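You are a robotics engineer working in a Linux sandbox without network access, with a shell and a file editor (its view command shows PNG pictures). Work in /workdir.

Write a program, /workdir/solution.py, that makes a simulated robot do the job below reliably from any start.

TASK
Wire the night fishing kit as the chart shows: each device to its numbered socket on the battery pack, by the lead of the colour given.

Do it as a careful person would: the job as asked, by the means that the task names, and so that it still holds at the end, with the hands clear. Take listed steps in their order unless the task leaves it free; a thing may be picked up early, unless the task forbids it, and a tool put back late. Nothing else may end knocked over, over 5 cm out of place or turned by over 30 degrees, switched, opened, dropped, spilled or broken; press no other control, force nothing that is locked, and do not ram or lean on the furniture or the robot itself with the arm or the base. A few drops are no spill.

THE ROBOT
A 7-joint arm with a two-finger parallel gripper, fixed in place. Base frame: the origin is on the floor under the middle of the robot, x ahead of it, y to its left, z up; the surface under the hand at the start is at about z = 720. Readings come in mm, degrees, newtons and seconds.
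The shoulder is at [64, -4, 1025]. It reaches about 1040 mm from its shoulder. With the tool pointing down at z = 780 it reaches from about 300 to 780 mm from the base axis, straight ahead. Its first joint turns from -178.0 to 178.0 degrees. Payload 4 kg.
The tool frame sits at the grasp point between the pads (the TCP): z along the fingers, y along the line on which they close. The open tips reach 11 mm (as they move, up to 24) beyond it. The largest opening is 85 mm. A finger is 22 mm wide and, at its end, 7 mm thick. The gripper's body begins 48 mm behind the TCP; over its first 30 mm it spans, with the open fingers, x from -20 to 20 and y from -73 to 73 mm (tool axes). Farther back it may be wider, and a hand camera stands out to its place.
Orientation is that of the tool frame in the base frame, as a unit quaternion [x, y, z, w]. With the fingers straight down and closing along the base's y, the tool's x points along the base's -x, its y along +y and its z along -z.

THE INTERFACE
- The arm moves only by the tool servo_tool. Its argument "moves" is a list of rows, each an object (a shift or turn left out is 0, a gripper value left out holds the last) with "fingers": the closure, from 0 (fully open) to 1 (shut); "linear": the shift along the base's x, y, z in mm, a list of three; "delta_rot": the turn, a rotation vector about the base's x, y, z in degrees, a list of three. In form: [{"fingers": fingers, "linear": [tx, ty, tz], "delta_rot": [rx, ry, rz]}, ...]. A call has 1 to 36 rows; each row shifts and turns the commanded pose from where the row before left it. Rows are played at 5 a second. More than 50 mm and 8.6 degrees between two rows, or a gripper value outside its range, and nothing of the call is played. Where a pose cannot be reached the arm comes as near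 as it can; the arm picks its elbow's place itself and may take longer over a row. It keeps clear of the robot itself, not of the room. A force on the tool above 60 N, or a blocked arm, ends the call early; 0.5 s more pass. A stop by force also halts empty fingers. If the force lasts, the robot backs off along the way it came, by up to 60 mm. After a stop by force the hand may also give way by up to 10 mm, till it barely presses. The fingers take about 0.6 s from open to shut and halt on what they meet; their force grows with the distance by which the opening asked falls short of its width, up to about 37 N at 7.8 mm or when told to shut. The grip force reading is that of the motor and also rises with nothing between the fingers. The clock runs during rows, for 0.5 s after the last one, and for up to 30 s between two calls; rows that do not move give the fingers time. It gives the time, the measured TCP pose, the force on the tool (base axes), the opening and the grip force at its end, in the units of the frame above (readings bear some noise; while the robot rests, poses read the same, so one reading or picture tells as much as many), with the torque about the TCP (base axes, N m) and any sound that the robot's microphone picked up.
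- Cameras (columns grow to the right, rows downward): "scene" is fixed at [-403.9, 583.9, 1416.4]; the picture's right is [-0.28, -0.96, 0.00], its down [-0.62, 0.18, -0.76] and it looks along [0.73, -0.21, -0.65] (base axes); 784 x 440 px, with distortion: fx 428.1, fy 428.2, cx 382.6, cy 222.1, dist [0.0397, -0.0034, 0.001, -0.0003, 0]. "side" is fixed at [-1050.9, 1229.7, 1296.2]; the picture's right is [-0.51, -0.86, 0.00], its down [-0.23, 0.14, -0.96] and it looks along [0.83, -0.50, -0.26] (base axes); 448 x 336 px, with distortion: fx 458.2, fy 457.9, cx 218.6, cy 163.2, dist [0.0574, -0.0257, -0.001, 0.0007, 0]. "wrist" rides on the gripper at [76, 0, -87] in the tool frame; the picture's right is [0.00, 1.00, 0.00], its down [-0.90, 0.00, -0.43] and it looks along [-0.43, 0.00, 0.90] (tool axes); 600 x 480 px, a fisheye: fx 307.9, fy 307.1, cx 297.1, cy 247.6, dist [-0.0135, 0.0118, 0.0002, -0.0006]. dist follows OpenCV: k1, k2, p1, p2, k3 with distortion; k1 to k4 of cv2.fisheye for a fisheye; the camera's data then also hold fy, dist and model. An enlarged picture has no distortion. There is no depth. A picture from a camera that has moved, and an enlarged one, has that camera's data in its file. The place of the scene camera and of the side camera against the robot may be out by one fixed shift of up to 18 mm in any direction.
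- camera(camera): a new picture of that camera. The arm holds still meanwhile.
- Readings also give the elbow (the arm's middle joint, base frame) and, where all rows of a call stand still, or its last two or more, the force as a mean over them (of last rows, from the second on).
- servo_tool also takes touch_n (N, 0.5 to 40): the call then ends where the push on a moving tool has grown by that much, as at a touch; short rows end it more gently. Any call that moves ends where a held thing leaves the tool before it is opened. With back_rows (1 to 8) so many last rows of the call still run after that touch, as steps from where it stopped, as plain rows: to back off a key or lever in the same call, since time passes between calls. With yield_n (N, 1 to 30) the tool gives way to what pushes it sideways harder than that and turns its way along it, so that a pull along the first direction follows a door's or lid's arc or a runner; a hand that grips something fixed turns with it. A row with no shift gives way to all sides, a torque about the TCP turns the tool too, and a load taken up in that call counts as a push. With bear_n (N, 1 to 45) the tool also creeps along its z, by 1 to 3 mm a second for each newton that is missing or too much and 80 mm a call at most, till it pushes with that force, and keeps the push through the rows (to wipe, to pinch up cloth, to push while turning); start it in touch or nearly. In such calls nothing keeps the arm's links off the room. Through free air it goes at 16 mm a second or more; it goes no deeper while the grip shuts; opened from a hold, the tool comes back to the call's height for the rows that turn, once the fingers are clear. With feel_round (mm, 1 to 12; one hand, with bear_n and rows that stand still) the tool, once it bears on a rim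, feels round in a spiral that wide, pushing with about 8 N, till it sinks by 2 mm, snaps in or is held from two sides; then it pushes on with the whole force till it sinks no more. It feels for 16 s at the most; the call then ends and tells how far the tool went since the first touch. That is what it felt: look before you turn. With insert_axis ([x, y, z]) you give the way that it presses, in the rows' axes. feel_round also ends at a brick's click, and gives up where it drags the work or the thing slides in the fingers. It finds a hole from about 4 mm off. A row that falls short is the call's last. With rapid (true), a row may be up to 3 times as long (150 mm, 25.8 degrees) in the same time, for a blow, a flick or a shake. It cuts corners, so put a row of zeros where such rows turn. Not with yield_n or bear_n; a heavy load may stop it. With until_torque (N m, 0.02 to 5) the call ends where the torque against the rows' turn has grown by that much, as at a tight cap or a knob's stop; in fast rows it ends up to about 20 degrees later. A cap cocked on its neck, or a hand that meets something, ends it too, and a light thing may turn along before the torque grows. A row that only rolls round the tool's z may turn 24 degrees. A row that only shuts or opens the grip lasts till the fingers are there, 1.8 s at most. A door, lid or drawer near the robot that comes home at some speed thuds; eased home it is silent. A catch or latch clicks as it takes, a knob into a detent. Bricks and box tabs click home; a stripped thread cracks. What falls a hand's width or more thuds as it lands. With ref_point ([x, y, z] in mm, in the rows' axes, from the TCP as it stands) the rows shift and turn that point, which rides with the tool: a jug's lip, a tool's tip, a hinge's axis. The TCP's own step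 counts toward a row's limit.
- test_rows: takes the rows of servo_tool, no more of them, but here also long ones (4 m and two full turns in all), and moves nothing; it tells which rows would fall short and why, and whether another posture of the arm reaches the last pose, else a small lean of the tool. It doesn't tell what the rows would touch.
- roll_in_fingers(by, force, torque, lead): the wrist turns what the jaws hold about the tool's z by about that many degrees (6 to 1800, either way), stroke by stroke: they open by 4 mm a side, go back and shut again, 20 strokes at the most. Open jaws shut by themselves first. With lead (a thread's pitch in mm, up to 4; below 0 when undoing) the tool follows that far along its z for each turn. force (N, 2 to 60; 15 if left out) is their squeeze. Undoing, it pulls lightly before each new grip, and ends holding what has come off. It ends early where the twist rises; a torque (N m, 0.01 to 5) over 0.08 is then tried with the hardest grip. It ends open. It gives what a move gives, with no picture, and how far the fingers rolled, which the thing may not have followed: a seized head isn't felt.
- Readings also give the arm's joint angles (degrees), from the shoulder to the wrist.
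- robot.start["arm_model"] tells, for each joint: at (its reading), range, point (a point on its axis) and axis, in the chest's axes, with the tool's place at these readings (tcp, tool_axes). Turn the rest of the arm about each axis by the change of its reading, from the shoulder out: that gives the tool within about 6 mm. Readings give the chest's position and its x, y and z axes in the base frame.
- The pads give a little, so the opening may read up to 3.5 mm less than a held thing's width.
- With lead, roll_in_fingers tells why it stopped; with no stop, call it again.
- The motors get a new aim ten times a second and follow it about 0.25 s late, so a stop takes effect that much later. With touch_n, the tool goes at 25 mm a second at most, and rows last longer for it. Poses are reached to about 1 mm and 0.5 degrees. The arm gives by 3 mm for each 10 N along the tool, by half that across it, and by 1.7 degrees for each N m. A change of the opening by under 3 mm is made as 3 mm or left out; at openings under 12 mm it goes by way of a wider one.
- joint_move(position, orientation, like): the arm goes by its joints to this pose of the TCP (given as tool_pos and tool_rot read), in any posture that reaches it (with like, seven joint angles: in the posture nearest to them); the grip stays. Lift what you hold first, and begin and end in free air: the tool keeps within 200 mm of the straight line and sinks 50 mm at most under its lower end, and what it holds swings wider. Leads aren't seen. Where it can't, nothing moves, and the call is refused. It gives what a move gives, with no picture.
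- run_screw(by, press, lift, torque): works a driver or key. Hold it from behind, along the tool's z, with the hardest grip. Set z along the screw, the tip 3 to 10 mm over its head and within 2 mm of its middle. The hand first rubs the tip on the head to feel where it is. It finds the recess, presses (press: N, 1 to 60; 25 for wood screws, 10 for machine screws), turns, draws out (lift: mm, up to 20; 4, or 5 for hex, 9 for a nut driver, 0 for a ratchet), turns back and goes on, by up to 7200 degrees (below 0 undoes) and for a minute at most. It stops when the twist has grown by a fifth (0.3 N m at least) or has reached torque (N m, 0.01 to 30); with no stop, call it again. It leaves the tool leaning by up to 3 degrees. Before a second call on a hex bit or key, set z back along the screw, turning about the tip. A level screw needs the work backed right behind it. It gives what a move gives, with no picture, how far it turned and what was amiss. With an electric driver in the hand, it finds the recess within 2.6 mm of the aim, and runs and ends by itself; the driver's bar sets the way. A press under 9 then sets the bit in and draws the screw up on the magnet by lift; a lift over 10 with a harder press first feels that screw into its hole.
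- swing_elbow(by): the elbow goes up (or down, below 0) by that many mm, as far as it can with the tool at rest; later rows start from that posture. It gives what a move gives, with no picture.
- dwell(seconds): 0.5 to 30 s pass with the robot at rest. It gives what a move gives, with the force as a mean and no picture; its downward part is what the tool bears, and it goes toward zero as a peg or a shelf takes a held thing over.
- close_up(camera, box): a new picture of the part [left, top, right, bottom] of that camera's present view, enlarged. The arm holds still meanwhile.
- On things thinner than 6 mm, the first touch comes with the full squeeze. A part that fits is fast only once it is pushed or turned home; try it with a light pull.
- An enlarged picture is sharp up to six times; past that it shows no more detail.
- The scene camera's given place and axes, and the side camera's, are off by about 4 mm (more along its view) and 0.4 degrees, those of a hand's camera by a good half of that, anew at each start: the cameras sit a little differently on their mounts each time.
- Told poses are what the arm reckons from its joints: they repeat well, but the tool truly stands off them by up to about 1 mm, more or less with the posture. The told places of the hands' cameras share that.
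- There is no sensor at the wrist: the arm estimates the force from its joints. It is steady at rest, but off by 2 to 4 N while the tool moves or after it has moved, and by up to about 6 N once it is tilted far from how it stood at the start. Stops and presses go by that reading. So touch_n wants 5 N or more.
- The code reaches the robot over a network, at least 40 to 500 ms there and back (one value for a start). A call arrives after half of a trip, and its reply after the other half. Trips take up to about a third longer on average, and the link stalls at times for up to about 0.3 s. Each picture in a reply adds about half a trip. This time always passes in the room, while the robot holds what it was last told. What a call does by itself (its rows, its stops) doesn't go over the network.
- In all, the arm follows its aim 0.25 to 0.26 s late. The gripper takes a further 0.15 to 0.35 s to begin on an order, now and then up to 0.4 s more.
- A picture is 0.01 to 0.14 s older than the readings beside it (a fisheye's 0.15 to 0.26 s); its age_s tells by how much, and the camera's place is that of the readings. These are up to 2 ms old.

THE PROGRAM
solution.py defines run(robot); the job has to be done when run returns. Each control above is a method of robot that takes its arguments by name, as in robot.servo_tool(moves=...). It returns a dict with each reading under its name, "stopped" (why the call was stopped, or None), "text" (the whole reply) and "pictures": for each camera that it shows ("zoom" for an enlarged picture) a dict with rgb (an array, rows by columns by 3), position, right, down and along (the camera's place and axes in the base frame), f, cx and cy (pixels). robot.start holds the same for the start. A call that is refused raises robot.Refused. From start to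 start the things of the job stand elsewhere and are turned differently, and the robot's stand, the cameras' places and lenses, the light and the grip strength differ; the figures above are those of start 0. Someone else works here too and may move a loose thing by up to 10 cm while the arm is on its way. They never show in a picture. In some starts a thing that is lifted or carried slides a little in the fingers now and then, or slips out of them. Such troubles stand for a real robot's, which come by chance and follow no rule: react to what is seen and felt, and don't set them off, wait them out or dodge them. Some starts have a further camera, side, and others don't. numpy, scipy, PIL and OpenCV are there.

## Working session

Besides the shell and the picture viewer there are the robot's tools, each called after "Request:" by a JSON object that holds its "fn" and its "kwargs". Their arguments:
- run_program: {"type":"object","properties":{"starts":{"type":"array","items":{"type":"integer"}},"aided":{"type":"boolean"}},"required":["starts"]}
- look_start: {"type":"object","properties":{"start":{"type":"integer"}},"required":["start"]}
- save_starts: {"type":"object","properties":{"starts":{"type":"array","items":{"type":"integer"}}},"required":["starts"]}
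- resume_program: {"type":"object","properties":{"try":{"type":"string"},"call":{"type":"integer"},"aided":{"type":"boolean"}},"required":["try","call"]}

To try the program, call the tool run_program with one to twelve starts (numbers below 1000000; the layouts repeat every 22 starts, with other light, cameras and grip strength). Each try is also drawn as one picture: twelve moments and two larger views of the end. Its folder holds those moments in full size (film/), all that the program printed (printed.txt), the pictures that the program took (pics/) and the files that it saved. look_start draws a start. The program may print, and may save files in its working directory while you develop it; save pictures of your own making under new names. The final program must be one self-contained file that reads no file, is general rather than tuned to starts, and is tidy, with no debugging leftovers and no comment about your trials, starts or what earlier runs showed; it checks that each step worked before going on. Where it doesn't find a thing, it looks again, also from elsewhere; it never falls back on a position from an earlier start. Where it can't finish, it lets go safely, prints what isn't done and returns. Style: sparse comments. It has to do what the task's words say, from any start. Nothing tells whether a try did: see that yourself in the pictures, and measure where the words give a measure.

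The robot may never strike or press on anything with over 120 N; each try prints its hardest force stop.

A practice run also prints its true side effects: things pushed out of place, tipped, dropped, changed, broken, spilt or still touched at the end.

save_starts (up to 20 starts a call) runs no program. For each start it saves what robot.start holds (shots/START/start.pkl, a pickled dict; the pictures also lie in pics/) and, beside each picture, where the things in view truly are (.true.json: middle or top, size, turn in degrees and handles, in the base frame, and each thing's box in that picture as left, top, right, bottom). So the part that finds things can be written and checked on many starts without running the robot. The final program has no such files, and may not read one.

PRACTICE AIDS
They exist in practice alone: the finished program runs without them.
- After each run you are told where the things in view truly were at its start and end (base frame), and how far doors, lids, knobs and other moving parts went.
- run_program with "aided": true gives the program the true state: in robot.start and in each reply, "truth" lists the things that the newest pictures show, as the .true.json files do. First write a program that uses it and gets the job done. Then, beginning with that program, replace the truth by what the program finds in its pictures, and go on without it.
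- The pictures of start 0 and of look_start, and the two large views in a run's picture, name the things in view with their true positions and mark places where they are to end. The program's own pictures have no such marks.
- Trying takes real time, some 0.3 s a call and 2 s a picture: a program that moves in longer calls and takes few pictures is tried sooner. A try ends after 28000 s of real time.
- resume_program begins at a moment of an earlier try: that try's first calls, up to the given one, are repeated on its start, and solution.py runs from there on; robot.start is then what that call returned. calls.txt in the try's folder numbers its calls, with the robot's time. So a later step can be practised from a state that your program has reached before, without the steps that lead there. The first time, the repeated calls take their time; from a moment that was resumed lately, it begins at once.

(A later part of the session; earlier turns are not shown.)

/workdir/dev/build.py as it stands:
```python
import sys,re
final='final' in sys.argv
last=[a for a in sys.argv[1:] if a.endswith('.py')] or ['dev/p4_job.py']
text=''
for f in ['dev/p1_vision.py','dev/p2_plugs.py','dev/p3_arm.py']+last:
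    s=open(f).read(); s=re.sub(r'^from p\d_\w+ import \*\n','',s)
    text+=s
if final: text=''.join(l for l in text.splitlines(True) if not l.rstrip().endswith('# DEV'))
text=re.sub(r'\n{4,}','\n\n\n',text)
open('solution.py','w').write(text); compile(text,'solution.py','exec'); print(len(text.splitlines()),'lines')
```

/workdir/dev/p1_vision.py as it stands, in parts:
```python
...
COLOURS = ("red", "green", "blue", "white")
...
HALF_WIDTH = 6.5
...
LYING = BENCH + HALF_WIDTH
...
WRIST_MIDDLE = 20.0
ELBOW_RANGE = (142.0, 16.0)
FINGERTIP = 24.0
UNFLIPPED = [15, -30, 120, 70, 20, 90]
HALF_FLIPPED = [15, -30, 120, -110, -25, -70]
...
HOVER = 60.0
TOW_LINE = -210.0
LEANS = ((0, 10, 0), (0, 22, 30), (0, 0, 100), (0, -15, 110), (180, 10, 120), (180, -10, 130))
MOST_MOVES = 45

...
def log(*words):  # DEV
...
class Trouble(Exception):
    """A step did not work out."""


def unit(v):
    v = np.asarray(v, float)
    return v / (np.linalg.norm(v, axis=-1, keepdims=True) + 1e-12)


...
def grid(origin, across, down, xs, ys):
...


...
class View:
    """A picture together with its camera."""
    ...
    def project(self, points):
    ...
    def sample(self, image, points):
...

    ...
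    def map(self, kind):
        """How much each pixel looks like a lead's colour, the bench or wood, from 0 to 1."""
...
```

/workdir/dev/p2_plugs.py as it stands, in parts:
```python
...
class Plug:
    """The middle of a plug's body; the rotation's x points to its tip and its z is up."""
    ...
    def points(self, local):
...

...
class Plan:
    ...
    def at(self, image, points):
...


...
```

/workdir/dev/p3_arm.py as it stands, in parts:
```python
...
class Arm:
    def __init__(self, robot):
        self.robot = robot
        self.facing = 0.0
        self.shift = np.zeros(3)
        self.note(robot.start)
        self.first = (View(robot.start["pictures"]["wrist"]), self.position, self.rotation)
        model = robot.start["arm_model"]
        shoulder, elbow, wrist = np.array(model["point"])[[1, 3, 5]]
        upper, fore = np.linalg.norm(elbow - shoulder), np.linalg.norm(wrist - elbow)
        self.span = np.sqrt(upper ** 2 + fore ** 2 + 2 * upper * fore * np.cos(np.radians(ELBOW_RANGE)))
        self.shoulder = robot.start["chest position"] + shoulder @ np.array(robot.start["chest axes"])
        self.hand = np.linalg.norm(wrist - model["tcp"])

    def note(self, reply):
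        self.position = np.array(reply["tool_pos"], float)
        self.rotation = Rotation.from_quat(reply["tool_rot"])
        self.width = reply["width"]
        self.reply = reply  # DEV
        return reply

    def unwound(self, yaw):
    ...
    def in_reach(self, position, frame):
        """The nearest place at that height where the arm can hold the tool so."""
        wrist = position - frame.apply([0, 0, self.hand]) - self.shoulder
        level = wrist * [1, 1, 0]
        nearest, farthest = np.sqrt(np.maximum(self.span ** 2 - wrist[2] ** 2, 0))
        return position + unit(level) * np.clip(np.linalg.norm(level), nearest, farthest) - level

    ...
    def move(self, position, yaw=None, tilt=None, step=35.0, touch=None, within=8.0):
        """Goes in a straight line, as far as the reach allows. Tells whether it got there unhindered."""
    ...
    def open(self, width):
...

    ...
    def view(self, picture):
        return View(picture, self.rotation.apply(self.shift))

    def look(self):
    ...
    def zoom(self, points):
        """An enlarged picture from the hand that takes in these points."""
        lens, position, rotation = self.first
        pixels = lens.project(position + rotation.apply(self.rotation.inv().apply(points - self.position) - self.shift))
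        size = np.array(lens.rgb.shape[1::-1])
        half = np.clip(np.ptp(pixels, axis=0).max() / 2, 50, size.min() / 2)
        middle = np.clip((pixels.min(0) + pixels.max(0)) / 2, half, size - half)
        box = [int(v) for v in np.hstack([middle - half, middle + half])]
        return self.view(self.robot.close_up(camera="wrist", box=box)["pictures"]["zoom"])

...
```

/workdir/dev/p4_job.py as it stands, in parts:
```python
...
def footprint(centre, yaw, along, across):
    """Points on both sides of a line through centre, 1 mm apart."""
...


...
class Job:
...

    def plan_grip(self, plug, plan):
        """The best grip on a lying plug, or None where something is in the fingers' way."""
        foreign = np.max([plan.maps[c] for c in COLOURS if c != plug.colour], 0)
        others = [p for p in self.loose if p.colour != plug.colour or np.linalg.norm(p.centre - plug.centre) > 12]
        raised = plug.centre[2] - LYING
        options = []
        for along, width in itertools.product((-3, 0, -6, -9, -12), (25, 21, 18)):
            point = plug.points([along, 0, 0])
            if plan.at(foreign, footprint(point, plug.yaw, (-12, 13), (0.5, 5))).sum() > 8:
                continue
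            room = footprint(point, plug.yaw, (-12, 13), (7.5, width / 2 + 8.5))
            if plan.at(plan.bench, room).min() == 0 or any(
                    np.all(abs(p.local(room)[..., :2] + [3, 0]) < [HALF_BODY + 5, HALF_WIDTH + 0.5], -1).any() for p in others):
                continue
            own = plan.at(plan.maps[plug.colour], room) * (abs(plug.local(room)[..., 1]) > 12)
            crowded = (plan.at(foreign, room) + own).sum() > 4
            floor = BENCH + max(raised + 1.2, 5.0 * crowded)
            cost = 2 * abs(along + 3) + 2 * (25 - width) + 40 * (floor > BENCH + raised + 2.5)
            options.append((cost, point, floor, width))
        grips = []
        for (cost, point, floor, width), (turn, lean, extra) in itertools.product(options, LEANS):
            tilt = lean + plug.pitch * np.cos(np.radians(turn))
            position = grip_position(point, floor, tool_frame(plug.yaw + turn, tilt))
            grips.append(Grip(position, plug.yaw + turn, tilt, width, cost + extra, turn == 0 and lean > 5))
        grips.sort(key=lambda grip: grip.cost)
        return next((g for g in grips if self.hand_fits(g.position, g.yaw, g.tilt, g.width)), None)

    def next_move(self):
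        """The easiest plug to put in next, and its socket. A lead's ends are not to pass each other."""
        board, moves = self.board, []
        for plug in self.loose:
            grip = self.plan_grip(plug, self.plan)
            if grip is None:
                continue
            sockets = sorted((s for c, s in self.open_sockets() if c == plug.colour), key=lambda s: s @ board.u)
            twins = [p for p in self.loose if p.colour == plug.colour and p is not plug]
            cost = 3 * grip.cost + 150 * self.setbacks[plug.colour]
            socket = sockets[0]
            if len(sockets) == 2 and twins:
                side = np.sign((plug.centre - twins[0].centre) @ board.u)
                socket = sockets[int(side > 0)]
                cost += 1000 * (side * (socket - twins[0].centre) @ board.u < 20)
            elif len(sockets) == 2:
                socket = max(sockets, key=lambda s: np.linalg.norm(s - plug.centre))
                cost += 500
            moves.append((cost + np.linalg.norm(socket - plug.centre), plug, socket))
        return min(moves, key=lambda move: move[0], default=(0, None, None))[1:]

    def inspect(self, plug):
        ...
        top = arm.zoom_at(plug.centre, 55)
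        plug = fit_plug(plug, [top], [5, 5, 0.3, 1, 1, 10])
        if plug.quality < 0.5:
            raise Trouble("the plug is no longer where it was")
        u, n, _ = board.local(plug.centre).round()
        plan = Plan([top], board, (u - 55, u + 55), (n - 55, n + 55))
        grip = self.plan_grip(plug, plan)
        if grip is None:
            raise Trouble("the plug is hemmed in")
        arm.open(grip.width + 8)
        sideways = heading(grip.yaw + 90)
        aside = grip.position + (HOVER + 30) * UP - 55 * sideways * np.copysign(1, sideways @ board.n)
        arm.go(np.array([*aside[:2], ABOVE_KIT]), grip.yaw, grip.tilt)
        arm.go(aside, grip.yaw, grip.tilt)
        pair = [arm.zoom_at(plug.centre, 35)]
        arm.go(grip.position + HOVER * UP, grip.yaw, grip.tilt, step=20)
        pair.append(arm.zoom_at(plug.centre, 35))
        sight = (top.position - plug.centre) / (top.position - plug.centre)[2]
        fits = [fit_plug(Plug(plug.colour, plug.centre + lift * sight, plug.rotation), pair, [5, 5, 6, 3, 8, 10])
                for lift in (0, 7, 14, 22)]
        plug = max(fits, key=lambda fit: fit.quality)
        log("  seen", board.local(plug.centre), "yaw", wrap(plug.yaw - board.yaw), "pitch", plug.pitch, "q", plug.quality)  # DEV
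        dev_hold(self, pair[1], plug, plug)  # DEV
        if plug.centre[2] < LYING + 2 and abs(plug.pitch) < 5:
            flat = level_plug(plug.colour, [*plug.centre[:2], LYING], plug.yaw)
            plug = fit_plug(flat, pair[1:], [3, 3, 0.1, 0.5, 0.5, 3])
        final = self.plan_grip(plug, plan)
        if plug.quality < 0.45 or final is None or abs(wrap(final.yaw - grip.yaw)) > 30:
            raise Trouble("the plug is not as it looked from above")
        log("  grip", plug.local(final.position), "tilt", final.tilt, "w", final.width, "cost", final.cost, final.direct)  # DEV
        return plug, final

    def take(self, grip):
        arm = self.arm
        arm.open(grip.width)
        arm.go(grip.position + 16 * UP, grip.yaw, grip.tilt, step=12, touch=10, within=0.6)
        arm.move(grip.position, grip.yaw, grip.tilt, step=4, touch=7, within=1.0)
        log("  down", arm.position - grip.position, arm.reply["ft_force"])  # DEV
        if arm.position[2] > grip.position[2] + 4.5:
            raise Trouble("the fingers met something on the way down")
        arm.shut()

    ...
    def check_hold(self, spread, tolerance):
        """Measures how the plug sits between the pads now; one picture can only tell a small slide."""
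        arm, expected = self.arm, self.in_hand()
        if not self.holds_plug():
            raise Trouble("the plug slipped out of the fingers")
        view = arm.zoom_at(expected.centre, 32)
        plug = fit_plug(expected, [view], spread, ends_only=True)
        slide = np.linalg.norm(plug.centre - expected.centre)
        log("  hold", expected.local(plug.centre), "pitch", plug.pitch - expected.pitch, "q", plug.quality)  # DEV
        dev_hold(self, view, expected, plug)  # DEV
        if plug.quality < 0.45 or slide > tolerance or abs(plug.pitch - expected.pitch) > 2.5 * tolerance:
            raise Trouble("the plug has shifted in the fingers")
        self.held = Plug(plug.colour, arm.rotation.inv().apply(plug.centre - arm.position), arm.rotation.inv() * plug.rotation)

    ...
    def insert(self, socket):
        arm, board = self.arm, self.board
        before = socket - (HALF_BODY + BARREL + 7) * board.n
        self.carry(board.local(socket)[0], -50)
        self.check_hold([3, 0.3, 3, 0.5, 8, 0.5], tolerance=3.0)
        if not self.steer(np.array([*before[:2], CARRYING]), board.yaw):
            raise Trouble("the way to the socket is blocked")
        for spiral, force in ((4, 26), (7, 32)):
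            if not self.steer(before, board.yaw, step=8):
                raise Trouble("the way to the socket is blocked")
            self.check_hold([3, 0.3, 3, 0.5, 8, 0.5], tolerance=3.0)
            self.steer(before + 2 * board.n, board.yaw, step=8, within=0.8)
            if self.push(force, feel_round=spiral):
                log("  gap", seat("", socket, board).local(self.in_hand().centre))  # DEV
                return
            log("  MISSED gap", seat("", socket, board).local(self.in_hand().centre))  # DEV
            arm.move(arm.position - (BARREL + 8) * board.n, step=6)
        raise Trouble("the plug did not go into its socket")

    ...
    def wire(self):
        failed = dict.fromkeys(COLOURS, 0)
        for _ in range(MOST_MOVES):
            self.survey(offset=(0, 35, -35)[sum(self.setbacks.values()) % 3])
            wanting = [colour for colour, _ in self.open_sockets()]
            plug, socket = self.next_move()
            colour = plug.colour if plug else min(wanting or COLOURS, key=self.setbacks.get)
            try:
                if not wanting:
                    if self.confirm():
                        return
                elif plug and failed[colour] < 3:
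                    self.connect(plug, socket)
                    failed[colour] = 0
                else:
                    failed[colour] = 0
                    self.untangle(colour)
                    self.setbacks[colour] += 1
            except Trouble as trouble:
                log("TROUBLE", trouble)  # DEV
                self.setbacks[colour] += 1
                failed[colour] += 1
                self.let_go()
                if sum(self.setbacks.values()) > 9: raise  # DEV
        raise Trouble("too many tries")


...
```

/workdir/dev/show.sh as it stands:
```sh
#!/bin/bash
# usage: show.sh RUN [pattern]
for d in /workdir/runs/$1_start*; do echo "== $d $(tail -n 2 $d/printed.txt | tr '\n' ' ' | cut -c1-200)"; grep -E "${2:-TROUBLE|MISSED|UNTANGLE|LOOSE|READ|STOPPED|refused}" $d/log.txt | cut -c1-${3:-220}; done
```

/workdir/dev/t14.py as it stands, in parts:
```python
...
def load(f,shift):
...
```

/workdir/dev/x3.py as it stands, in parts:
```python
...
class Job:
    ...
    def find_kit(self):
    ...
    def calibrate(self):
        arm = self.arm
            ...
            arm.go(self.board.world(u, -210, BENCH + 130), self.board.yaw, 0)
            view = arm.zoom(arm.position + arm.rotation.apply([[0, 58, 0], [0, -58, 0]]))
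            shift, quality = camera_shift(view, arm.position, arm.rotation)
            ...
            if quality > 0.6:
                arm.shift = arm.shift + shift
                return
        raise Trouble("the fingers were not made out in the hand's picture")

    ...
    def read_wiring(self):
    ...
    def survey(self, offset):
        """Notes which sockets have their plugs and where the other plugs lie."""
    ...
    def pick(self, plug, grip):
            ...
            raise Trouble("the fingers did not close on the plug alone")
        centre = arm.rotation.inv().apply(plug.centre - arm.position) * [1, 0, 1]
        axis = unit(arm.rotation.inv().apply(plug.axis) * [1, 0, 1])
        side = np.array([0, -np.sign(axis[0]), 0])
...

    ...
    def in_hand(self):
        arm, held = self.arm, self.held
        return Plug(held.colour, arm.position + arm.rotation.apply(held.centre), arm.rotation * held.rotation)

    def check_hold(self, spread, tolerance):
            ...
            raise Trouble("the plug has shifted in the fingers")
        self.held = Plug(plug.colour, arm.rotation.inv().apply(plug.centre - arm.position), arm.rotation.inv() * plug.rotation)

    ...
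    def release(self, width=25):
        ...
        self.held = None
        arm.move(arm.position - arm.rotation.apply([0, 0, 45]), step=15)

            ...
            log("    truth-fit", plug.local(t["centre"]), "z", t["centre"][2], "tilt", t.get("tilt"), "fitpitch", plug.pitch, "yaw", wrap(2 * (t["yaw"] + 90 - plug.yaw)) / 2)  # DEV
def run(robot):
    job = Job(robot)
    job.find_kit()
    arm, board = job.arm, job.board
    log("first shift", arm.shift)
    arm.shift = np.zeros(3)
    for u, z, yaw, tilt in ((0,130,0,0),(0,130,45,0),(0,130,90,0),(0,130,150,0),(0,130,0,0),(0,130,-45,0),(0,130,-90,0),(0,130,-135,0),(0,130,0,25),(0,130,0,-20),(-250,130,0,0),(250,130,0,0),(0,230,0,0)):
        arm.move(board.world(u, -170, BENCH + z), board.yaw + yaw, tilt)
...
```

```bash
cd /workdir && python3 - <<'EOF'
def edit(p, pairs):
    s=open(p).read()
    for a,b in pairs:
        assert s.count(a)==1, (p,a,s.count(a))
        s=s.replace(a,b)
    open(p,'w').write(s)
edit('dev/p3_arm.py',[
("""        self.shift = np.zeros(3)
        self.note(robot.start)
        self.first = (View(robot.start["pictures"]["wrist"]), self.position, self.rotation)
""","""        self.note(robot.start)
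        self.lens, self.lens_turn = View(robot.start["pictures"]["wrist"]), self.rotation
        self.mount = self.local(self.lens.position)
"""),
("""        self.reply = reply  # DEV
        return reply
""","""        self.joints = reply["joint angles"]
        self.reply = reply  # DEV
        print(reply["t"], self.position.round(), round(self.yaw), round(self.tilt), self.joints, reply["elbow"], reply["ft_force"], file=open("joints.txt", "a"))  # DEV
        return reply

    def local(self, points):
        return self.rotation.inv().apply(points - self.position)

    def world(self, points):
        return self.position + self.rotation.apply(points)
"""),
("""        return View(picture, self.rotation.apply(self.shift))
""","""        return View({**picture, "position": self.world(self.mount)})
"""),
("""        lens, position, rotation = self.first
        pixels = lens.project(position + rotation.apply(self.rotation.inv().apply(points - self.position) - self.shift))
""","""        lens = self.lens
        pixels = lens.project(lens.position + self.lens_turn.apply(self.local(points) - self.mount))
"""),
])
edit('dev/p4_job.py',[
("""arm.zoom(arm.position + arm.rotation.apply([[0, 58, 0], [0, -58, 0]]))""","""arm.zoom(arm.world([[0, 58, 0], [0, -58, 0]]))"""),
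("""                arm.shift = arm.shift + shift
""","""                arm.mount = arm.mount + shift
"""),
("""        centre = arm.rotation.inv().apply(plug.centre - arm.position) * [1, 0, 1]
""","""        centre = arm.local(plug.centre) * [1, 0, 1]
"""),
("""Plug(held.colour, arm.position + arm.rotation.apply(held.centre), arm.rotation""","""Plug(held.colour, arm.world(held.centre), arm.rotation"""),
("""Plug(plug.colour, arm.rotation.inv().apply(plug.centre - arm.position), arm""","""Plug(plug.colour, arm.local(plug.centre), arm"""),
("""        arm.move(arm.position - arm.rotation.apply([0, 0, 45]), step=15)""","""        arm.move(arm.world([0, 0, -45]), step=15)"""),
])
s=open('dev/p4_job.py').read()
s=s[:s.index('def run(robot):')]
s+='''def run(robot):
    job = Job(robot)
    job.find_kit()
    job.read_wiring()
    job.survey(0)
    job.survey(0)
'''
open('dev/x3.py','w').write(s)
EOF
python3 dev/build.py dev/x3.py
```

```text
1215 lines
```

Request:
{"fn": "run_program", "kwargs": {"starts": [7,9]}}

```text
start 7: the program crashed; ended at 64 s after 29 calls; force stops 0; side effects: none; picture: runs/014_start7/film.png
truly, at the start (base frame, mm): blue lead middle [351.0, 167.0, 723.0]; blue plug middle [469.0, 221.0, 726.0], turned -99.0 degrees; blue plug middle [445.0, 79.0, 726.0], turned -99.0 degrees; red lead middle [309.0, -178.0, 723.0]; red plug middle [435.0, -148.0, 726.0], turned -110.0 degrees; red plug middle [385.0, -283.0, 726.0], turned -110.0 degrees; green lead middle [440.0, 482.0, 723.0]; green plug middle [569.0, 482.0, 726.0], turned -124.0 degrees; green plug middle [488.0, 363.0, 726.0], turned -124.0 degrees; white lead middle [330.0, 94.0, 724.0]; white plug middle [453.0, 134.0, 726.0], turned -106.0 degrees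; white plug middle [413.0, -5.0, 726.0], turned -106.0 degrees
truly, at the end (base frame, mm): blue lead middle [351.0, 167.0, 723.0]; blue plug middle [469.0, 221.0, 726.0], turned -99.0 degrees; blue plug middle [445.0, 79.0, 726.0], turned -99.0 degrees; red lead middle [309.0, -178.0, 723.0]; red plug middle [435.0, -148.0, 726.0], turned -110.0 degrees; red plug middle [385.0, -283.0, 726.0], turned -110.0 degrees; green lead middle [440.0, 482.0, 723.0]; green plug middle [569.0, 482.0, 726.0], turned -124.0 degrees; green plug middle [488.0, 363.0, 726.0], turned -124.0 degrees; white lead middle [330.0, 94.0, 724.0]; white plug middle [453.0, 134.0, 726.0], turned -106.0 degrees; white plug middle [413.0, -5.0, 726.0], turned -106.0 degrees; scrap tray middle [680.0, 540.0, 732.0], turned -90.0 degrees; wiring chart middle [853.0, 56.0, 853.0], turned -89.0 degrees
Traceback (most recent call last):
  File "solution.py", line 1214, in run
    job.survey(0)
    ~~~~~~~~~~^^^
  File "solution.py", line 815, in survey
    views = self.overview(offset)
  File "solution.py", line 785, in overview
    arm.go(board.world(side * u + offset, -85, ABOVE_KIT), board.yaw, -8, step=45)
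    ~~~~~~^^^^^^^^^^^^^^^^^^^^^^^^^^^^^^^^^^^^^^^^^^^^^^^^^^^^^^^^^^^^^^^^^^^^^^^^
  File "solution.py", line 648, in go
    raise Trouble("the hand did not get to its place")
<run_path>.Trouble: the hand did not get to its place

start 9: the program ran to its end; ended at 56 s after 34 calls; force stops 0; side effects: none; picture: runs/014_start9/film.png
truly, at the start (base frame, mm): blue lead middle [393.0, 98.0, 723.0]; blue plug middle [501.0, 170.0, 726.0], turned -90.0 degrees; blue plug middle [501.0, 26.0, 726.0], turned -90.0 degrees; red lead middle [391.0, -326.0, 723.0]; red plug middle [446.0, -209.0, 726.0], turned -59.0 degrees; red plug middle [520.0, -333.0, 726.0], turned -59.0 degrees; green lead middle [347.0, 360.0, 723.0]; green plug middle [470.0, 398.0, 726.0], turned -107.0 degrees; green plug middle [428.0, 260.0, 726.0], turned -107.0 degrees; white lead middle [350.0, 17.0, 724.0]; white plug middle [452.0, 97.0, 726.0], turned -85.0 degrees; white plug middle [462.0, -47.0, 726.0], turned -86.0 degrees
truly, at the end (base frame, mm): blue lead middle [393.0, 98.0, 723.0]; blue plug middle [501.0, 170.0, 726.0], turned -90.0 degrees; blue plug middle [501.0, 26.0, 726.0], turned -90.0 degrees; red lead middle [391.0, -326.0, 723.0]; red plug middle [446.0, -209.0, 726.0], turned -59.0 degrees; red plug middle [520.0, -333.0, 726.0], turned -59.0 degrees; green lead middle [347.0, 360.0, 723.0]; green plug middle [470.0, 398.0, 726.0], turned -107.0 degrees; green plug middle [428.0, 260.0, 726.0], turned -107.0 degrees; white lead middle [350.0, 17.0, 724.0]; white plug middle [452.0, 97.0, 726.0], turned -85.0 degrees; white plug middle [462.0, -47.0, 726.0], turned -86.0 degrees; scrap tray middle [680.0, 490.0, 732.0],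 turned -90.0 degrees; rusty gear middle [370.0, 620.0, 729.0], turned -90.0 degrees
```

```bash
cd /workdir && cat runs/014_start7/joints.txt | cut -c1-150; echo; cat runs/014_start9/joints.txt | cut -c1-150
```

```text
0.0 [ 335.  315. 1083.] 0 0 [45.3, 14.8, -4.6, 82.5, 1.2, 82.8, 130.1] [139.0, 72.2, 1432.0] [0.0, 0.0, 0.0]
15.2 [ 390.   59. 1000.] 0 0 [-22.8, 9.3, -37.6, 107.6, -173.7, -64.8, -16.6] [116.8, -30.9, 1440.9] [-0.1, -0.9, -0.3]
17.6 [349.  59. 851.] 1 0 [-15.3, 21.5, -33.7, 129.1, -159.2, -34.9, -33.3] [203.8, -46.0, 1417.9] [-1.1, -2.7, -0.8]
20.3 [349.  60. 955.] 0 0 [-25.6, 8.1, -41.3, 118.5, -173.5, -55.9, -18.5] [106.8, -30.0, 1441.9] [1.1, -1.7, -0.8]
22.8 [472. 290. 955.] 1 -8 [12.7, 40.8, -38.0, 73.5, -161.3, -79.0, -48.5] [326.9, 53.0, 1346.1] [-1.6, -2.4, -1.3]
26.0 [474.  60. 955.] 1 -8 [-18.3, 31.3, -40.1, 90.4, -162.3, -73.5, -24.5] [262.1, -74.0, 1386.0] [0.5, -0.7, 0.2]
29.1 [ 477. -169.  955.] 0 -8 [-41.6, 33.9, -35.5, 84.4, -159.2, -76.4, 3.3] [228.8, -159.1, 1375.9] [-0.6, -2.7, -0.9]
33.1 [ 520. -162.  868.] 0 25 [-54.0, 31.7, -38.4, 117.8, -143.2, -15.3, -10.0] [182.0, -180.0, 1385.0] [0.9, -0.9, 0.5]
35.9 [519. -42. 867.] 0 25 [-23.8, 24.6, -21.3, 124.3, -140.7, -9.6, -31.4] [216.0, -75.0, 1408.1] [-0.1, 0.4, -1.4]
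38.7 [520.  77. 868.] 0 25 [9.0, 23.4, -5.3, 123.4, -138.1, -11.6, -53.1] [225.9, 21.0, 1410.9] [-0.4, -0.1, -0.1]
41.5 [519. 198. 868.] 0 25 [31.6, 27.3, 0.7, 115.5, -140.6, -19.5, -66.4] [228.0, 97.1, 1399.0] [1.0, -1.2, 0.0]
44.2 [520. 318. 868.] 0 25 [42.7, 34.3, -1.5, 100.8, -144.6, -31.3, -72.2] [237.9, 157.2, 1371.8] [-0.2, -2.1, -1.4]
48.7 [ 510.   82. 1044.] 0 48 [40.2, -2.5, 19.5, 130.4, -109.8, -16.7, -82.6] [52.1, -15.0, 1445.0] [0.9, 0.1, -0.3]
55.1 [ 484. -147.  955.] 0 -8 [120.8, -52.8, 98.0, 87.7, -130.7, -92.1, -24.3] [240.9, -278.0, 1284.1] [-1.2, -2.3, -1.0]
58.3 [485.  83. 956.] 0 -8 [147.2, -49.6, 100.5, 90.3, -137.0, -87.0, -49.9] [333.0, -161.0, 1302.0] [-0.5, -1.9, -1.5]
61.8 [484. 279. 955.] 0 -8 [175.3, -62.3, 91.8, 75.0, -125.0, -97.8, -72.1] [429.1, -17.8, 1226.2] [0.0, -1.1, -1.6]
62.9 [486. 279. 955.] 0 -8 [175.4, -63.0, 90.7, 74.7, -124.1, -98.6, -72.4] [431.9, -18.0, 1221.9] [1.1, -1.3, -0.1]
64.0 [487. 280. 955.] 0 -8 [175.1, -62.9, 90.6, 74.9, -124.1, -98.1, -72.8] [431.2, -19.9, 1221.8] [1.6, -0.3, 0.2]

0.0 [ 459.  -11. 1104.] 0 0 [126.2, -41.3, 78.9, 84.0, 41.4, 101.8, 139.6] [230.0, -214.1, 1345.0] [0.0, 0.0, 0.0]
15.7 [ 406.   27. 1000.] 0 0 [-28.3, 11.4, -38.6, 105.5, -172.2, -65.5, -12.6] [125.9, -42.9, 1438.1] [-0.1, 0.6, -0.2]
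17.7 [365.  28. 850.] 1 0 [-21.6, 23.0, -34.1, 127.3, -158.1, -35.6, -27.8] [206.9, -65.1, 1414.0] [-0.5, 1.0, -0.8]
19.6 [366.  28. 955.] 1 0 [-31.8, 10.0, -42.1, 116.9, -172.0, -56.1, -13.7] [115.1, -42.0, 1439.9] [-0.3, 1.2, -0.4]
21.7 [489. 258. 955.] 0 -8 [8.4, 40.7, -38.5, 73.8, -161.0, -79.5, -45.2] [329.1, 32.9, 1345.9] [-0.2, -0.2, -0.1]
23.9 [491.  28. 955.] 0 -8 [-21.3, 33.0, -39.9, 87.8, -160.8, -74.9, -21.3] [267.9, -88.0, 1379.9] [0.2, 0.5, -0.9]
26.2 [ 493. -201.  955.] 1 -8 [-43.1, 37.1, -35.8, 78.9, -157.1, -78.8, 6.0] [239.0, -175.9, 1361.9] [0.4, 1.7, -0.1]
29.8 [ 521. -212.  868.] 0 25 [-61.5, 35.1, -41.3, 112.9, -148.1, -19.2, 2.2] [167.9, -213.0, 1371.1] [-0.1, 2.2, 0.3]
31.6 [520. -92. 868.] 0 25 [-36.5, 26.5, -27.5, 122.3, -146.2, -11.0, -18.1] [205.0, -115.0, 1402.9] [-0.1, 2.6, -0.4]
33.5 [520.  28. 868.] 0 25 [-0.2, 22.8, -6.4, 124.8, -147.7, -8.9, -36.3] [221.9, -6.1, 1413.0] [1.3, 2.4, 0.7]
35.3 [520. 149. 867.] 0 25 [27.2, 25.3, 4.2, 119.6, -146.5, -14.3, -54.6] [223.0, 78.0, 1405.1] [0.7, 1.7, -0.3]
37.2 [520. 268. 868.] 0 25 [44.5, 31.1, 7.4, 108.0, -150.1, -24.3, -64.5] [218.9, 149.0, 1385.1] [0.9, 1.8, 1.4]
40.7 [ 509.   32. 1044.] 0 48 [47.6, -5.9, 37.0, 132.6, -112.8, -10.9, -71.5] [37.9, -34.0, 1443.9] [0.9, 3.2, 0.1]
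44.7 [484. 262. 956.] 0 -8 [20.9, 35.9, -15.2, 74.8, -175.3, -77.1, -34.8] [291.0, 82.0, 1367.1] [-0.2, 0.9, 0.6]
46.9 [484.  33. 955.] 0 -8 [-18.9, 31.1, -35.9, 89.2, -163.6, -73.6, -20.0] [261.2, -76.0, 1387.0] [-0.3, 0.5, -0.6]
49.1 [ 484. -198.  956.] 0 -8 [-42.2, 35.3, -32.8, 80.9, -159.5, -77.5, 7.1] [233.9, -165.8, 1370.1] [0.4, 0.2, 0.1]
51.9 [ 485. -198.  954.] 0 -8 [-42.0, 35.5, -32.8, 80.9, -159.4, -77.4, 7.0] [235.1, -165.9, 1370.1] [-0.4, -0.4, -0.5]
54.1 [484.  33. 955.] 0 -8 [-19.3, 31.0, -36.6, 89.5, -163.1, -73.4, -20.4] [258.9, -77.1, 1387.0] [-0.5, 1.5, -0.1]
56.4 [483. 263. 955.] 0 -8 [8.4, 40.6, -39.5, 74.4, -160.7, -79.1, -46.5] [329.1, 33.0, 1346.9] [-0.3, 0.6, 0.0]
```

```bash
cd /workdir && python3 - <<'EOF'
import pickle,numpy as np
for k in (0,7,11):
    s=pickle.load(open(f'shots/{k}/start.pkl','rb'))
    m=s['arm_model']; P=np.array(m['point']); sh,el,wr=P[[1,3,5]]
    print(np.linalg.norm(el-sh),np.linalg.norm(wr-el),np.linalg.norm(wr-m['tcp']),sh,m['range'],s['chest position'])
EOF
```

```text
420.74521981835994 314.4771215843849 309.50008077543373 [63.9 -3.7  0. ] [[-175.0, 175.0], [-126.0, 126.0], [-175.0, 175.0], [2.0, 145.0], [-175.0, 175.0], [-117.0, 117.0], [-175.0, 175.0]] [0.0, 0.0, 1024.8]
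420.7299609012888 314.4511726802748 309.50003231017604 [63.8 -3.8  0. ] [[-175.0, 175.0], [-126.0, 126.0], [-175.0, 175.0], [2.0, 145.0], [-175.0, 175.0], [-117.0, 117.0], [-175.0, 175.0]] [-0.1, -0.2, 1024.8]
420.7663959966385 314.40586826584524 309.50008077543373 [64.9 -2.2  0. ] [[-175.0, 175.0], [-126.0, 126.0], [-175.0, 175.0], [2.0, 145.0], [-175.0, 175.0], [-117.0, 117.0], [-175.0, 175.0]] [0.0, -0.1, 1024.7]
```

```bash
cd /workdir && cat > dev/ed.py <<'EOF'
def edit(p, pairs):
    s=open(p).read()
    for a,b in pairs:
        assert s.count(a)==1, (p,a,s.count(a))
        s=s.replace(a,b)
    open(p,'w').write(s)
EOF
python3 - <<'EOF'
import sys; sys.path.insert(0,'dev')
from ed import edit
edit('dev/p1_vision.py',[("ELBOW_RANGE = (142.0, 16.0)\n","ELBOW_RANGE = (142.0, 16.0)\nLEAST_LEAN = 6.0\n"),
("TOW_LINE = -210.0\n","TOW_LINE = -210.0\nHANGING = 150.0\n")])
edit('dev/p3_arm.py',[
("""        upper, fore = np.linalg.norm(elbow - shoulder), np.linalg.norm(wrist - elbow)
""","""        upper, fore = np.linalg.norm(elbow - shoulder), np.linalg.norm(wrist - elbow)
        self.upright = upper * np.sin(np.radians(LEAST_LEAN)), upper * np.cos(np.radians(LEAST_LEAN)), fore
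"""),
('''        """The nearest place at that height where the arm can hold the tool so."""''','''        """The nearest place at that height where the arm can hold the tool so, its upper arm leaning forwards."""'''),
("""        return position + unit(level) * np.clip(""","""        out, up, fore = self.upright
        nearest = max(nearest, out + np.sqrt(max(fore ** 2 - (wrist[2] - up) ** 2, 0)))
        return position + unit(level) * np.clip("""),
])
edit('dev/p4_job.py',[
("""        others = [p for p in self.loose if p.colour""","""        hanging = self.hanging(plan, plug.colour)
        others = [p for p in self.loose if p.colour"""),
("""            room = footprint(point, plug.yaw, (-12, 13), (7.5, width / 2 + 8.5))
""","""            if plan.at(hanging, footprint(point, plug.yaw, (-22, 15), (0.5, width / 2 + 5))).sum() > 8:
                continue
            room = footprint(point, plug.yaw, (-12, 13), (7.5, width / 2 + 8.5))
"""),
("""    def plan_grip(self, plug, plan):""",'''    def hanging(self, plan, colour):
        """Where the other leads hang in the air from their sockets."""
        found = np.zeros_like(plan.bench, np.float32)
        for other in (c for c in COLOURS if c != colour):
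            anchors = self.anchors(other)
            for socket in anchors:
                near = np.linalg.norm(plan.points - socket, axis=-1) < HANGING * len(anchors) ** 2
                found = np.maximum(found, plan.maps[other] * near)
        return found

    def covered(self, plug, socket):
        """How many loose plugs would end up behind the lead's bow once this end is in."""
        ends = [self.board.local(s)[0] for s in self.anchors(plug.colour) + [socket]]
        places = [self.board.local(p.centre) for p in self.loose if p.colour != plug.colour]
        return sum(min(ends) - 20 < u < max(ends) + 20 and n > -HANGING - 15 for u, n, _ in places)

    def plan_grip(self, plug, plan):'''),
("""            moves.append((cost + np.linalg.norm(socket - plug.centre), plug, socket))""",
"""            cost += 300 * self.covered(plug, socket) + np.linalg.norm(socket - plug.centre)
            moves.append((cost, plug, socket))"""),
("""        if plug.quality < 0.45 or slide > tolerance""","""        top = grid(plug.points([0, 0, HALF_WIDTH]), plug.axis, plug.rotation.apply([0, 1, 0]), np.arange(-11, 12), np.arange(-5, 6))
        caught = max(view.sample(view.map(c), top).mean() for c in COLOURS if c != plug.colour)
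        if caught > 0.01: log("  CAUGHT", caught)  # DEV
        if caught > 0.12:
            raise Trouble("another lead is caught between the fingers")
        if plug.quality < 0.45 or slide > tolerance"""),
("""        if plug.centre[2] < LYING + 2 and abs(plug.pitch) < 5:""","""        if plug.centre[2] < LYING + 2 and abs(plug.pitch) < 8:"""),
("""[3, 0.3, 3, 0.5, 8, 0.5], tolerance=3.0)
        if not""","""[3, 0.3, 3, 0.5, 4, 0.5], tolerance=3.0)
        if not"""),
("""            self.check_hold([3, 0.3, 3, 0.5, 8, 0.5], tolerance=3.0)
            self.steer""","""            self.check_hold([3, 0.3, 3, 0.5, 4, 0.5], tolerance=3.0)
            self.steer"""),
("within=0.6)","within=0.9)"),
("""            raise Trouble("the plug is hemmed in")""","""            raise HemmedIn("the plug is hemmed in")"""),
("""                failed[colour] += 1
""","""                failed[colour] += 3 if isinstance(trouble, HemmedIn) else 1
"""),
])
edit('dev/p1_vision.py',[('''    """A step did not work out."""
''','''    """A step did not work out."""


class HemmedIn(Trouble):
    """There is no room for the fingers."""
''')])
EOF
python3 dev/build.py
```

```text
1254 lines
```

Request:
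{"fn": "run_program", "kwargs": {"starts": [7,4,13,18,16,2], "aided": true}}

```text
start 7: the program ran to its end; ended at 714 s after 360 calls; force stops 0; side effects: none; picture: runs/015_start7/film.png
truly, at the start (base frame, mm): blue lead middle [351.0, 167.0, 723.0]; blue plug middle [469.0, 221.0, 726.0], turned -99.0 degrees; blue plug middle [445.0, 79.0, 726.0], turned -99.0 degrees; red lead middle [309.0, -178.0, 723.0]; red plug middle [435.0, -148.0, 726.0], turned -110.0 degrees; red plug middle [385.0, -283.0, 726.0], turned -110.0 degrees; green lead middle [440.0, 482.0, 723.0]; green plug middle [569.0, 482.0, 726.0], turned -124.0 degrees; green plug middle [488.0, 363.0, 726.0], turned -124.0 degrees; white lead middle [330.0, 94.0, 724.0]; white plug middle [453.0, 134.0, 726.0], turned -106.0 degrees; white plug middle [413.0, -5.0, 726.0], turned -106.0 degrees
truly, at the end (base frame, mm): blue lead middle [468.0, 231.0, 750.0]; blue plug middle [556.0, 360.0, 771.0], turned -90.0 degrees; blue plug middle [555.0, 102.0, 770.0], turned -90.0 degrees; red lead middle [463.0, 131.0, 746.0]; red plug middle [556.0, 248.0, 769.0], turned -90.0 degrees; red plug middle [555.0, 14.0, 771.0], turned -90.0 degrees; green lead middle [463.0, 31.0, 748.0]; green plug middle [555.0, 146.0, 771.0], turned -90.0 degrees; green plug middle [555.0, -85.0, 770.0], turned -91.0 degrees; white lead middle [467.0, -69.0, 749.0]; white plug middle [556.0, 58.0, 770.0], turned -90.0 degrees; white plug middle [555.0, -195.0, 771.0], turned -90.0 degrees; wiring chart middle [853.0, 56.0, 853.0], turned -89.0 degrees
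All four leads are plugged in as the chart shows.
t 714.1 {'red': 0, 'green': 0, 'blue': 0, 'white': 0}

start 4: the program ran to its end; ended at 976 s after 517 calls; force stops 0; side effects: none; picture: runs/015_start4/film.png
truly, at the start (base frame, mm): blue lead middle [199.0, 405.0, 723.0]; blue plug middle [240.0, 528.0, 726.0], turned -52.0 degrees; blue plug middle [328.0, 414.0, 726.0], turned -52.0 degrees; red lead middle [355.0, 123.0, 723.0]; red plug middle [403.0, 243.0, 727.0], turned -54.0 degrees; red plug middle [484.0, 124.0, 726.0], turned -56.0 degrees; green lead middle [82.0, 586.0, 723.0]; green plug middle [129.0, 706.0, 726.0], turned -55.0 degrees; green plug middle [211.0, 588.0, 726.0], turned -55.0 degrees; white lead middle [362.0, 268.0, 723.0]; white plug middle [393.0, 393.0, 726.0], turned -48.0 degrees; white plug middle [490.0, 287.0, 726.0], turned -48.0 degrees
truly, at the end (base frame, mm): blue lead middle [237.0, 498.0, 744.0]; blue plug middle [209.0, 647.0, 770.0], turned -44.0 degrees; blue plug middle [391.0, 465.0, 770.0], turned -45.0 degrees; red lead middle [331.0, 449.0, 771.0]; red plug middle [289.0, 567.0, 770.0], turned 138.0 degrees; red plug middle [453.0, 403.0, 770.0], turned -46.0 degrees; green lead middle [370.0, 369.0, 748.0]; green plug middle [358.0, 496.0, 770.0], turned -48.0 degrees; green plug middle [523.0, 333.0, 771.0], turned -45.0 degrees; white lead middle [449.0, 281.0, 743.0]; white plug middle [423.0, 433.0, 770.0], turned -41.0 degrees; white plug middle [600.0, 256.0, 770.0], turned -49.0 degrees; scrap tray middle [170.0, 863.0, 732.0], turned -45.0 degrees; rusty gear middle [-142.0, 735.0, 729.0], turned -45.0 degrees; brass gear middle [78.0, 955.0, 729.0], turned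 -45.0 degrees; wiring chart middle [613.0, 652.0, 853.0], turned -46.0 degrees
All four leads are plugged in as the chart shows.
t 975.4 {'red': 1, 'green': 3, 'blue': 0, 'white': 0}

start 13: the program ran to its end; ended at 698 s after 405 calls; force stops 0; side effects: none; picture: runs/015_start13/film.png
truly, at the start (base frame, mm): blue lead middle [447.0, 337.0, 723.0]; blue plug middle [568.0, 383.0, 726.0], turned -103.0 degrees; blue plug middle [535.0, 243.0, 726.0], turned -103.0 degrees; red lead middle [461.0, 14.0, 724.0]; red plug middle [572.0, 76.0, 726.0], turned -94.0 degrees; red plug middle [564.0, -67.0, 726.0], turned -96.0 degrees; green lead middle [435.0, 508.0, 723.0]; green plug middle [563.0, 517.0, 726.0], turned -120.0 degrees; green plug middle [491.0, 392.0, 726.0], turned -120.0 degrees; white lead middle [458.0, 61.0, 723.0]; white plug middle [569.0, 133.0, 726.0], turned -90.0 degrees; white plug middle [561.0, -11.0, 726.0], turned -91.0 degrees
truly, at the end (base frame, mm): blue lead middle [519.0, 331.0, 746.0]; blue plug middle [605.0, 460.0, 771.0], turned -90.0 degrees; blue plug middle [605.0, 202.0, 770.0], turned -91.0 degrees; red lead middle [512.0, 230.0, 748.0]; red plug middle [605.0, 348.0, 770.0], turned -89.0 degrees; red plug middle [605.0, 114.0, 771.0], turned -90.0 degrees; green lead middle [512.0, 131.0, 750.0]; green plug middle [605.0, 246.0, 771.0], turned -90.0 degrees; green plug middle [605.0, 15.0, 771.0], turned -90.0 degrees; white lead middle [519.0, 32.0, 745.0]; white plug middle [605.0, 158.0, 770.0], turned -90.0 degrees; white plug middle [605.0, -95.0, 771.0], turned -90.0 degrees; scrap tray middle [730.0, 640.0, 732.0], turned -90.0 degrees; brass gear middle [730.0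, 770.0, 729.0], turned -90.0 degrees; rusty gear middle [420.0, 770.0, 729.0], turned -90.0 degrees; wiring chart middle [899.0, 205.0, 853.0], turned -90.0 degrees
All four leads are plugged in as the chart shows.
t 698.1 {'red': 0, 'green': 1, 'blue': 0, 'white': 0}

start 18: the program ran to its end; ended at 763 s after 370 calls; force stops 0; side effects: none; picture: runs/015_start18/film.png
truly, at the start (base frame, mm): blue lead middle [127.0, 473.0, 723.0]; blue plug middle [133.0, 602.0, 726.0], turned -36.0 degrees; blue plug middle [249.0, 516.0, 726.0], turned -36.0 degrees; red lead middle [328.0, 192.0, 723.0]; red plug middle [323.0, 321.0, 727.0], turned -31.0 degrees; red plug middle [445.0, 246.0, 726.0], turned -32.0 degrees; green lead middle [-57.0, 665.0, 723.0]; green plug middle [18.0, 770.0, 726.0], turned -70.0 degrees; green plug middle [69.0, 635.0, 726.0], turned -70.0 degrees; white lead middle [261.0, 341.0, 723.0]; white plug middle [330.0, 450.0, 726.0], turned -66.0 degrees; white plug middle [388.0, 319.0, 726.0], turned -66.0 degrees
truly, at the end (base frame, mm): blue lead middle [168.0, 565.0, 750.0]; blue plug middle [138.0, 718.0, 771.0], turned -45.0 degrees; blue plug middle [321.0, 536.0, 770.0], turned -45.0 degrees; red lead middle [234.0, 490.0, 749.0]; red plug middle [217.0, 639.0, 770.0], turned -44.0 degrees; red plug middle [383.0, 474.0, 771.0], turned -45.0 degrees; green lead middle [304.0, 419.0, 752.0]; green plug middle [289.0, 567.0, 771.0], turned -45.0 degrees; green plug middle [453.0, 403.0, 770.0], turned -46.0 degrees; white lead middle [378.0, 353.0, 750.0]; white plug middle [352.0, 505.0, 770.0], turned -45.0 degrees; white plug middle [530.0, 326.0, 771.0], turned -46.0 degrees; scrap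 tray middle [99.0, 933.0, 732.0], turned -45.0 degrees; brass gear middle [7.0, 1025.0, 729.0], turned -45.0 degrees; rusty gear middle [-212.0, 806.0, 729.0], turned -45.0 degrees
All four leads are plugged in as the chart shows.
t 762.4 {'red': 0, 'green': 0, 'blue': 0, 'white': 0}

start 16: the program ran to its end; ended at 836 s after 445 calls; force stops 0; side effects: none; picture: runs/015_start16/film.png
truly, at the start (base frame, mm): blue lead middle [373.0, 151.0, 723.0]; blue plug middle [480.0, 222.0, 726.0], turned -90.0 degrees; blue plug middle [480.0, 78.0, 726.0], turned -90.0 degrees; red lead middle [334.0, -87.0, 723.0]; red plug middle [452.0, -34.0, 726.0], turned -100.0 degrees; red plug middle [427.0, -176.0, 726.0], turned -100.0 degrees; green lead middle [320.0, 306.0, 723.0]; green plug middle [443.0, 347.0, 726.0], turned -105.0 degrees; green plug middle [404.0, 208.0, 727.0], turned -106.0 degrees; white lead middle [397.0, 126.0, 724.0]; white plug middle [516.0, 178.0, 726.0], turned -101.0 degrees; white plug middle [490.0, 36.0, 726.0], turned -101.0 degrees
truly, at the end (base frame, mm): blue lead middle [469.0, 230.0, 746.0]; blue plug middle [555.0, 359.0, 771.0], turned -89.0 degrees; blue plug middle [555.0, 102.0, 770.0], turned -90.0 degrees; red lead middle [463.0, 126.0, 745.0]; red plug middle [556.0, 247.0, 770.0], turned -87.0 degrees; red plug middle [555.0, 14.0, 770.0], turned -91.0 degrees; green lead middle [461.0, 32.0, 750.0]; green plug middle [555.0, 146.0, 771.0], turned -90.0 degrees; green plug middle [555.0, -85.0, 770.0], turned -90.0 degrees; white lead middle [466.0, -69.0, 748.0]; white plug middle [555.0, 58.0, 770.0], turned -90.0 degrees; white plug middle [555.0, -195.0, 771.0], turned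 -90.0 degrees; scrap tray middle [680.0, 540.0, 732.0], turned -90.0 degrees; rusty gear middle [370.0, 670.0, 729.0], turned -90.0 degrees; brass gear middle [680.0, 670.0, 729.0], turned -90.0 degrees; wiring chart middle [848.0, 113.0, 853.0], turned -89.0 degrees
All four leads are plugged in as the chart shows.
t 836.3 {'red': 0, 'green': 3, 'blue': 1, 'white': 0}

start 2: the program ran to its end; ended at 610 s after 363 calls; force stops 0; side effects: none; picture: runs/015_start2/film.png
truly, at the start (base frame, mm): blue lead middle [357.0, 395.0, 723.0]; blue plug middle [371.0, 523.0, 726.0], turned -40.0 degrees; blue plug middle [484.0, 428.0, 726.0], turned -43.0 degrees; red lead middle [511.0, 111.0, 723.0]; red plug middle [490.0, 238.0, 726.0], turned -24.0 degrees; red plug middle [621.0, 178.0, 726.0], turned -24.0 degrees; green lead middle [138.0, 614.0, 723.0]; green plug middle [109.0, 739.0, 726.0], turned -21.0 degrees; green plug middle [243.0, 688.0, 726.0], turned -21.0 degrees; white lead middle [433.0, 350.0, 724.0]; white plug middle [464.0, 476.0, 726.0], turned -48.0 degrees; white plug middle [560.0, 368.0, 726.0], turned -48.0 degrees
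truly, at the end (base frame, mm): blue lead middle [346.0, 558.0, 757.0]; blue plug middle [280.0, 717.0, 770.0], turned -42.0 degrees; blue plug middle [462.0, 535.0, 771.0], turned -44.0 degrees; red lead middle [376.0, 492.0, 747.0]; red plug middle [359.0, 639.0, 770.0], turned -45.0 degrees; red plug middle [524.0, 473.0, 771.0], turned -45.0 degrees; green lead middle [447.0, 420.0, 748.0]; green plug middle [431.0, 567.0, 770.0], turned -45.0 degrees; green plug middle [594.0, 404.0, 770.0], turned -45.0 degrees; white lead middle [511.0, 379.0, 755.0]; white plug middle [492.0, 505.0, 770.0], turned -48.0 degrees; white plug middle [671.0, 326.0, 770.0], turned -47.0 degrees; wiring chart middle [688.0, 725.0, 853.0], turned -45.0 degrees
All four leads are plugged in as the chart shows.
t 610.1 {'red': 0, 'green': 0, 'blue': 0, 'white': 0}
```

```bash
cd /workdir; dev/show.sh 015 "TROUBLE|MISSED|UNTANGLE|LOOSE|READ|STOPPED|refused|CAUGHT|FELL"
```

```text
== /workdir/runs/015_start13 All four leads are plugged in as the chart shows. t 698.1 {'red': 0, 'green': 1, 'blue': 0, 'white': 0} 
  FELL SHORT [-0.2  1.  -0.4] 0.59 [-1.5, 48.1, -32.5, 94.6, -136.3, -40.2, -52.7] []
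  MISSED gap [-1.7  0.4  1.1]
  MISSED gap [ 0.6  0.5 -0.1]
TROUBLE the plug did not go into its socket
== /workdir/runs/015_start16 All four leads are plugged in as the chart shows. t 836.3 {'red': 0, 'green': 3, 'blue': 1, 'white': 0} 
UNTANGLE green hidden False [  58.  -178.   744.6] 85.96 -> [  75.  -206.   726.5]
UNTANGLE blue hidden False [-123.  -134.   744.6] 10.91 -> [-132.  -154.   726.5]
  MISSED gap [-1.8 -0.3 -1.8]
UNTANGLE green hidden False [  50.  -173.   744.6] 62.84 -> [  50.  -173.   726.5]
UNTANGLE green hidden False [ 104.  -214.   744.6] 68.23 -> [ 148.  -210.   726.5]
== /workdir/runs/015_start18 All four leads are plugged in as the chart shows. t 762.4 {'red': 0, 'green': 0, 'blue': 0, 'white': 0} 
  MISSED gap [-2.   0.1 -0.2]
  MISSED gap [-1.7 -0.5 -1.3]
== /workdir/runs/015_start2 All four leads are plugged in as the chart shows. t 610.1 {'red': 0, 'green': 0, 'blue': 0, 'white': 0} 
== /workdir/runs/015_start4 All four leads are plugged in as the chart shows. t 975.4 {'red': 1, 'green': 3, 'blue': 0, 'white': 0} 
  CAUGHT 0.02
  MISSED gap [-1.7 -0.6 -2.2]
  STOPPED stopped in row 7: the force on the tool changed by as much as was asked; the commanded pose now lies on the row's line, as far along as the tool got short by [-21.8 -68.6   0.1] force [5.0, 4.2, -1.8]
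TROUBLE the lead caught on something
  STOPPED stopped in row 15: the force on the tool changed by as much as was asked; the commanded pose now lies on the row's line, as far along as the tool got short by [-2.5 -2.  -4.9] force [2.1, 1.2, 1.2]
UNTANGLE red hidden False [ 164.  -162.   744.6] -35.17 -> [ 168.  -186.   726.5]
UNTANGLE green hidden False [-185.  -187.   744.6] 24.08 -> [-185.  -194.   726.5]
  STOPPED stopped in row 6: the force on the tool changed by as much as was asked; the commanded pose now lies on the row's line, as far along as the tool got short by [ 0.2 -0.2 -3.5] force [-0.5, 0.2, 1.8]
TROUBLE the fingers missed the cable
UNTANGLE green hidden False [-211.  -167.   744.6] 50.8 -> [-216.  -179.   726.5]
LOOSE blue 2.17
  CAUGHT 0.06
== /workdir/runs/015_start7 All four leads are plugged in as the chart shows. t 714.1 {'red': 0, 'green': 0, 'blue': 0, 'white': 0} 
```

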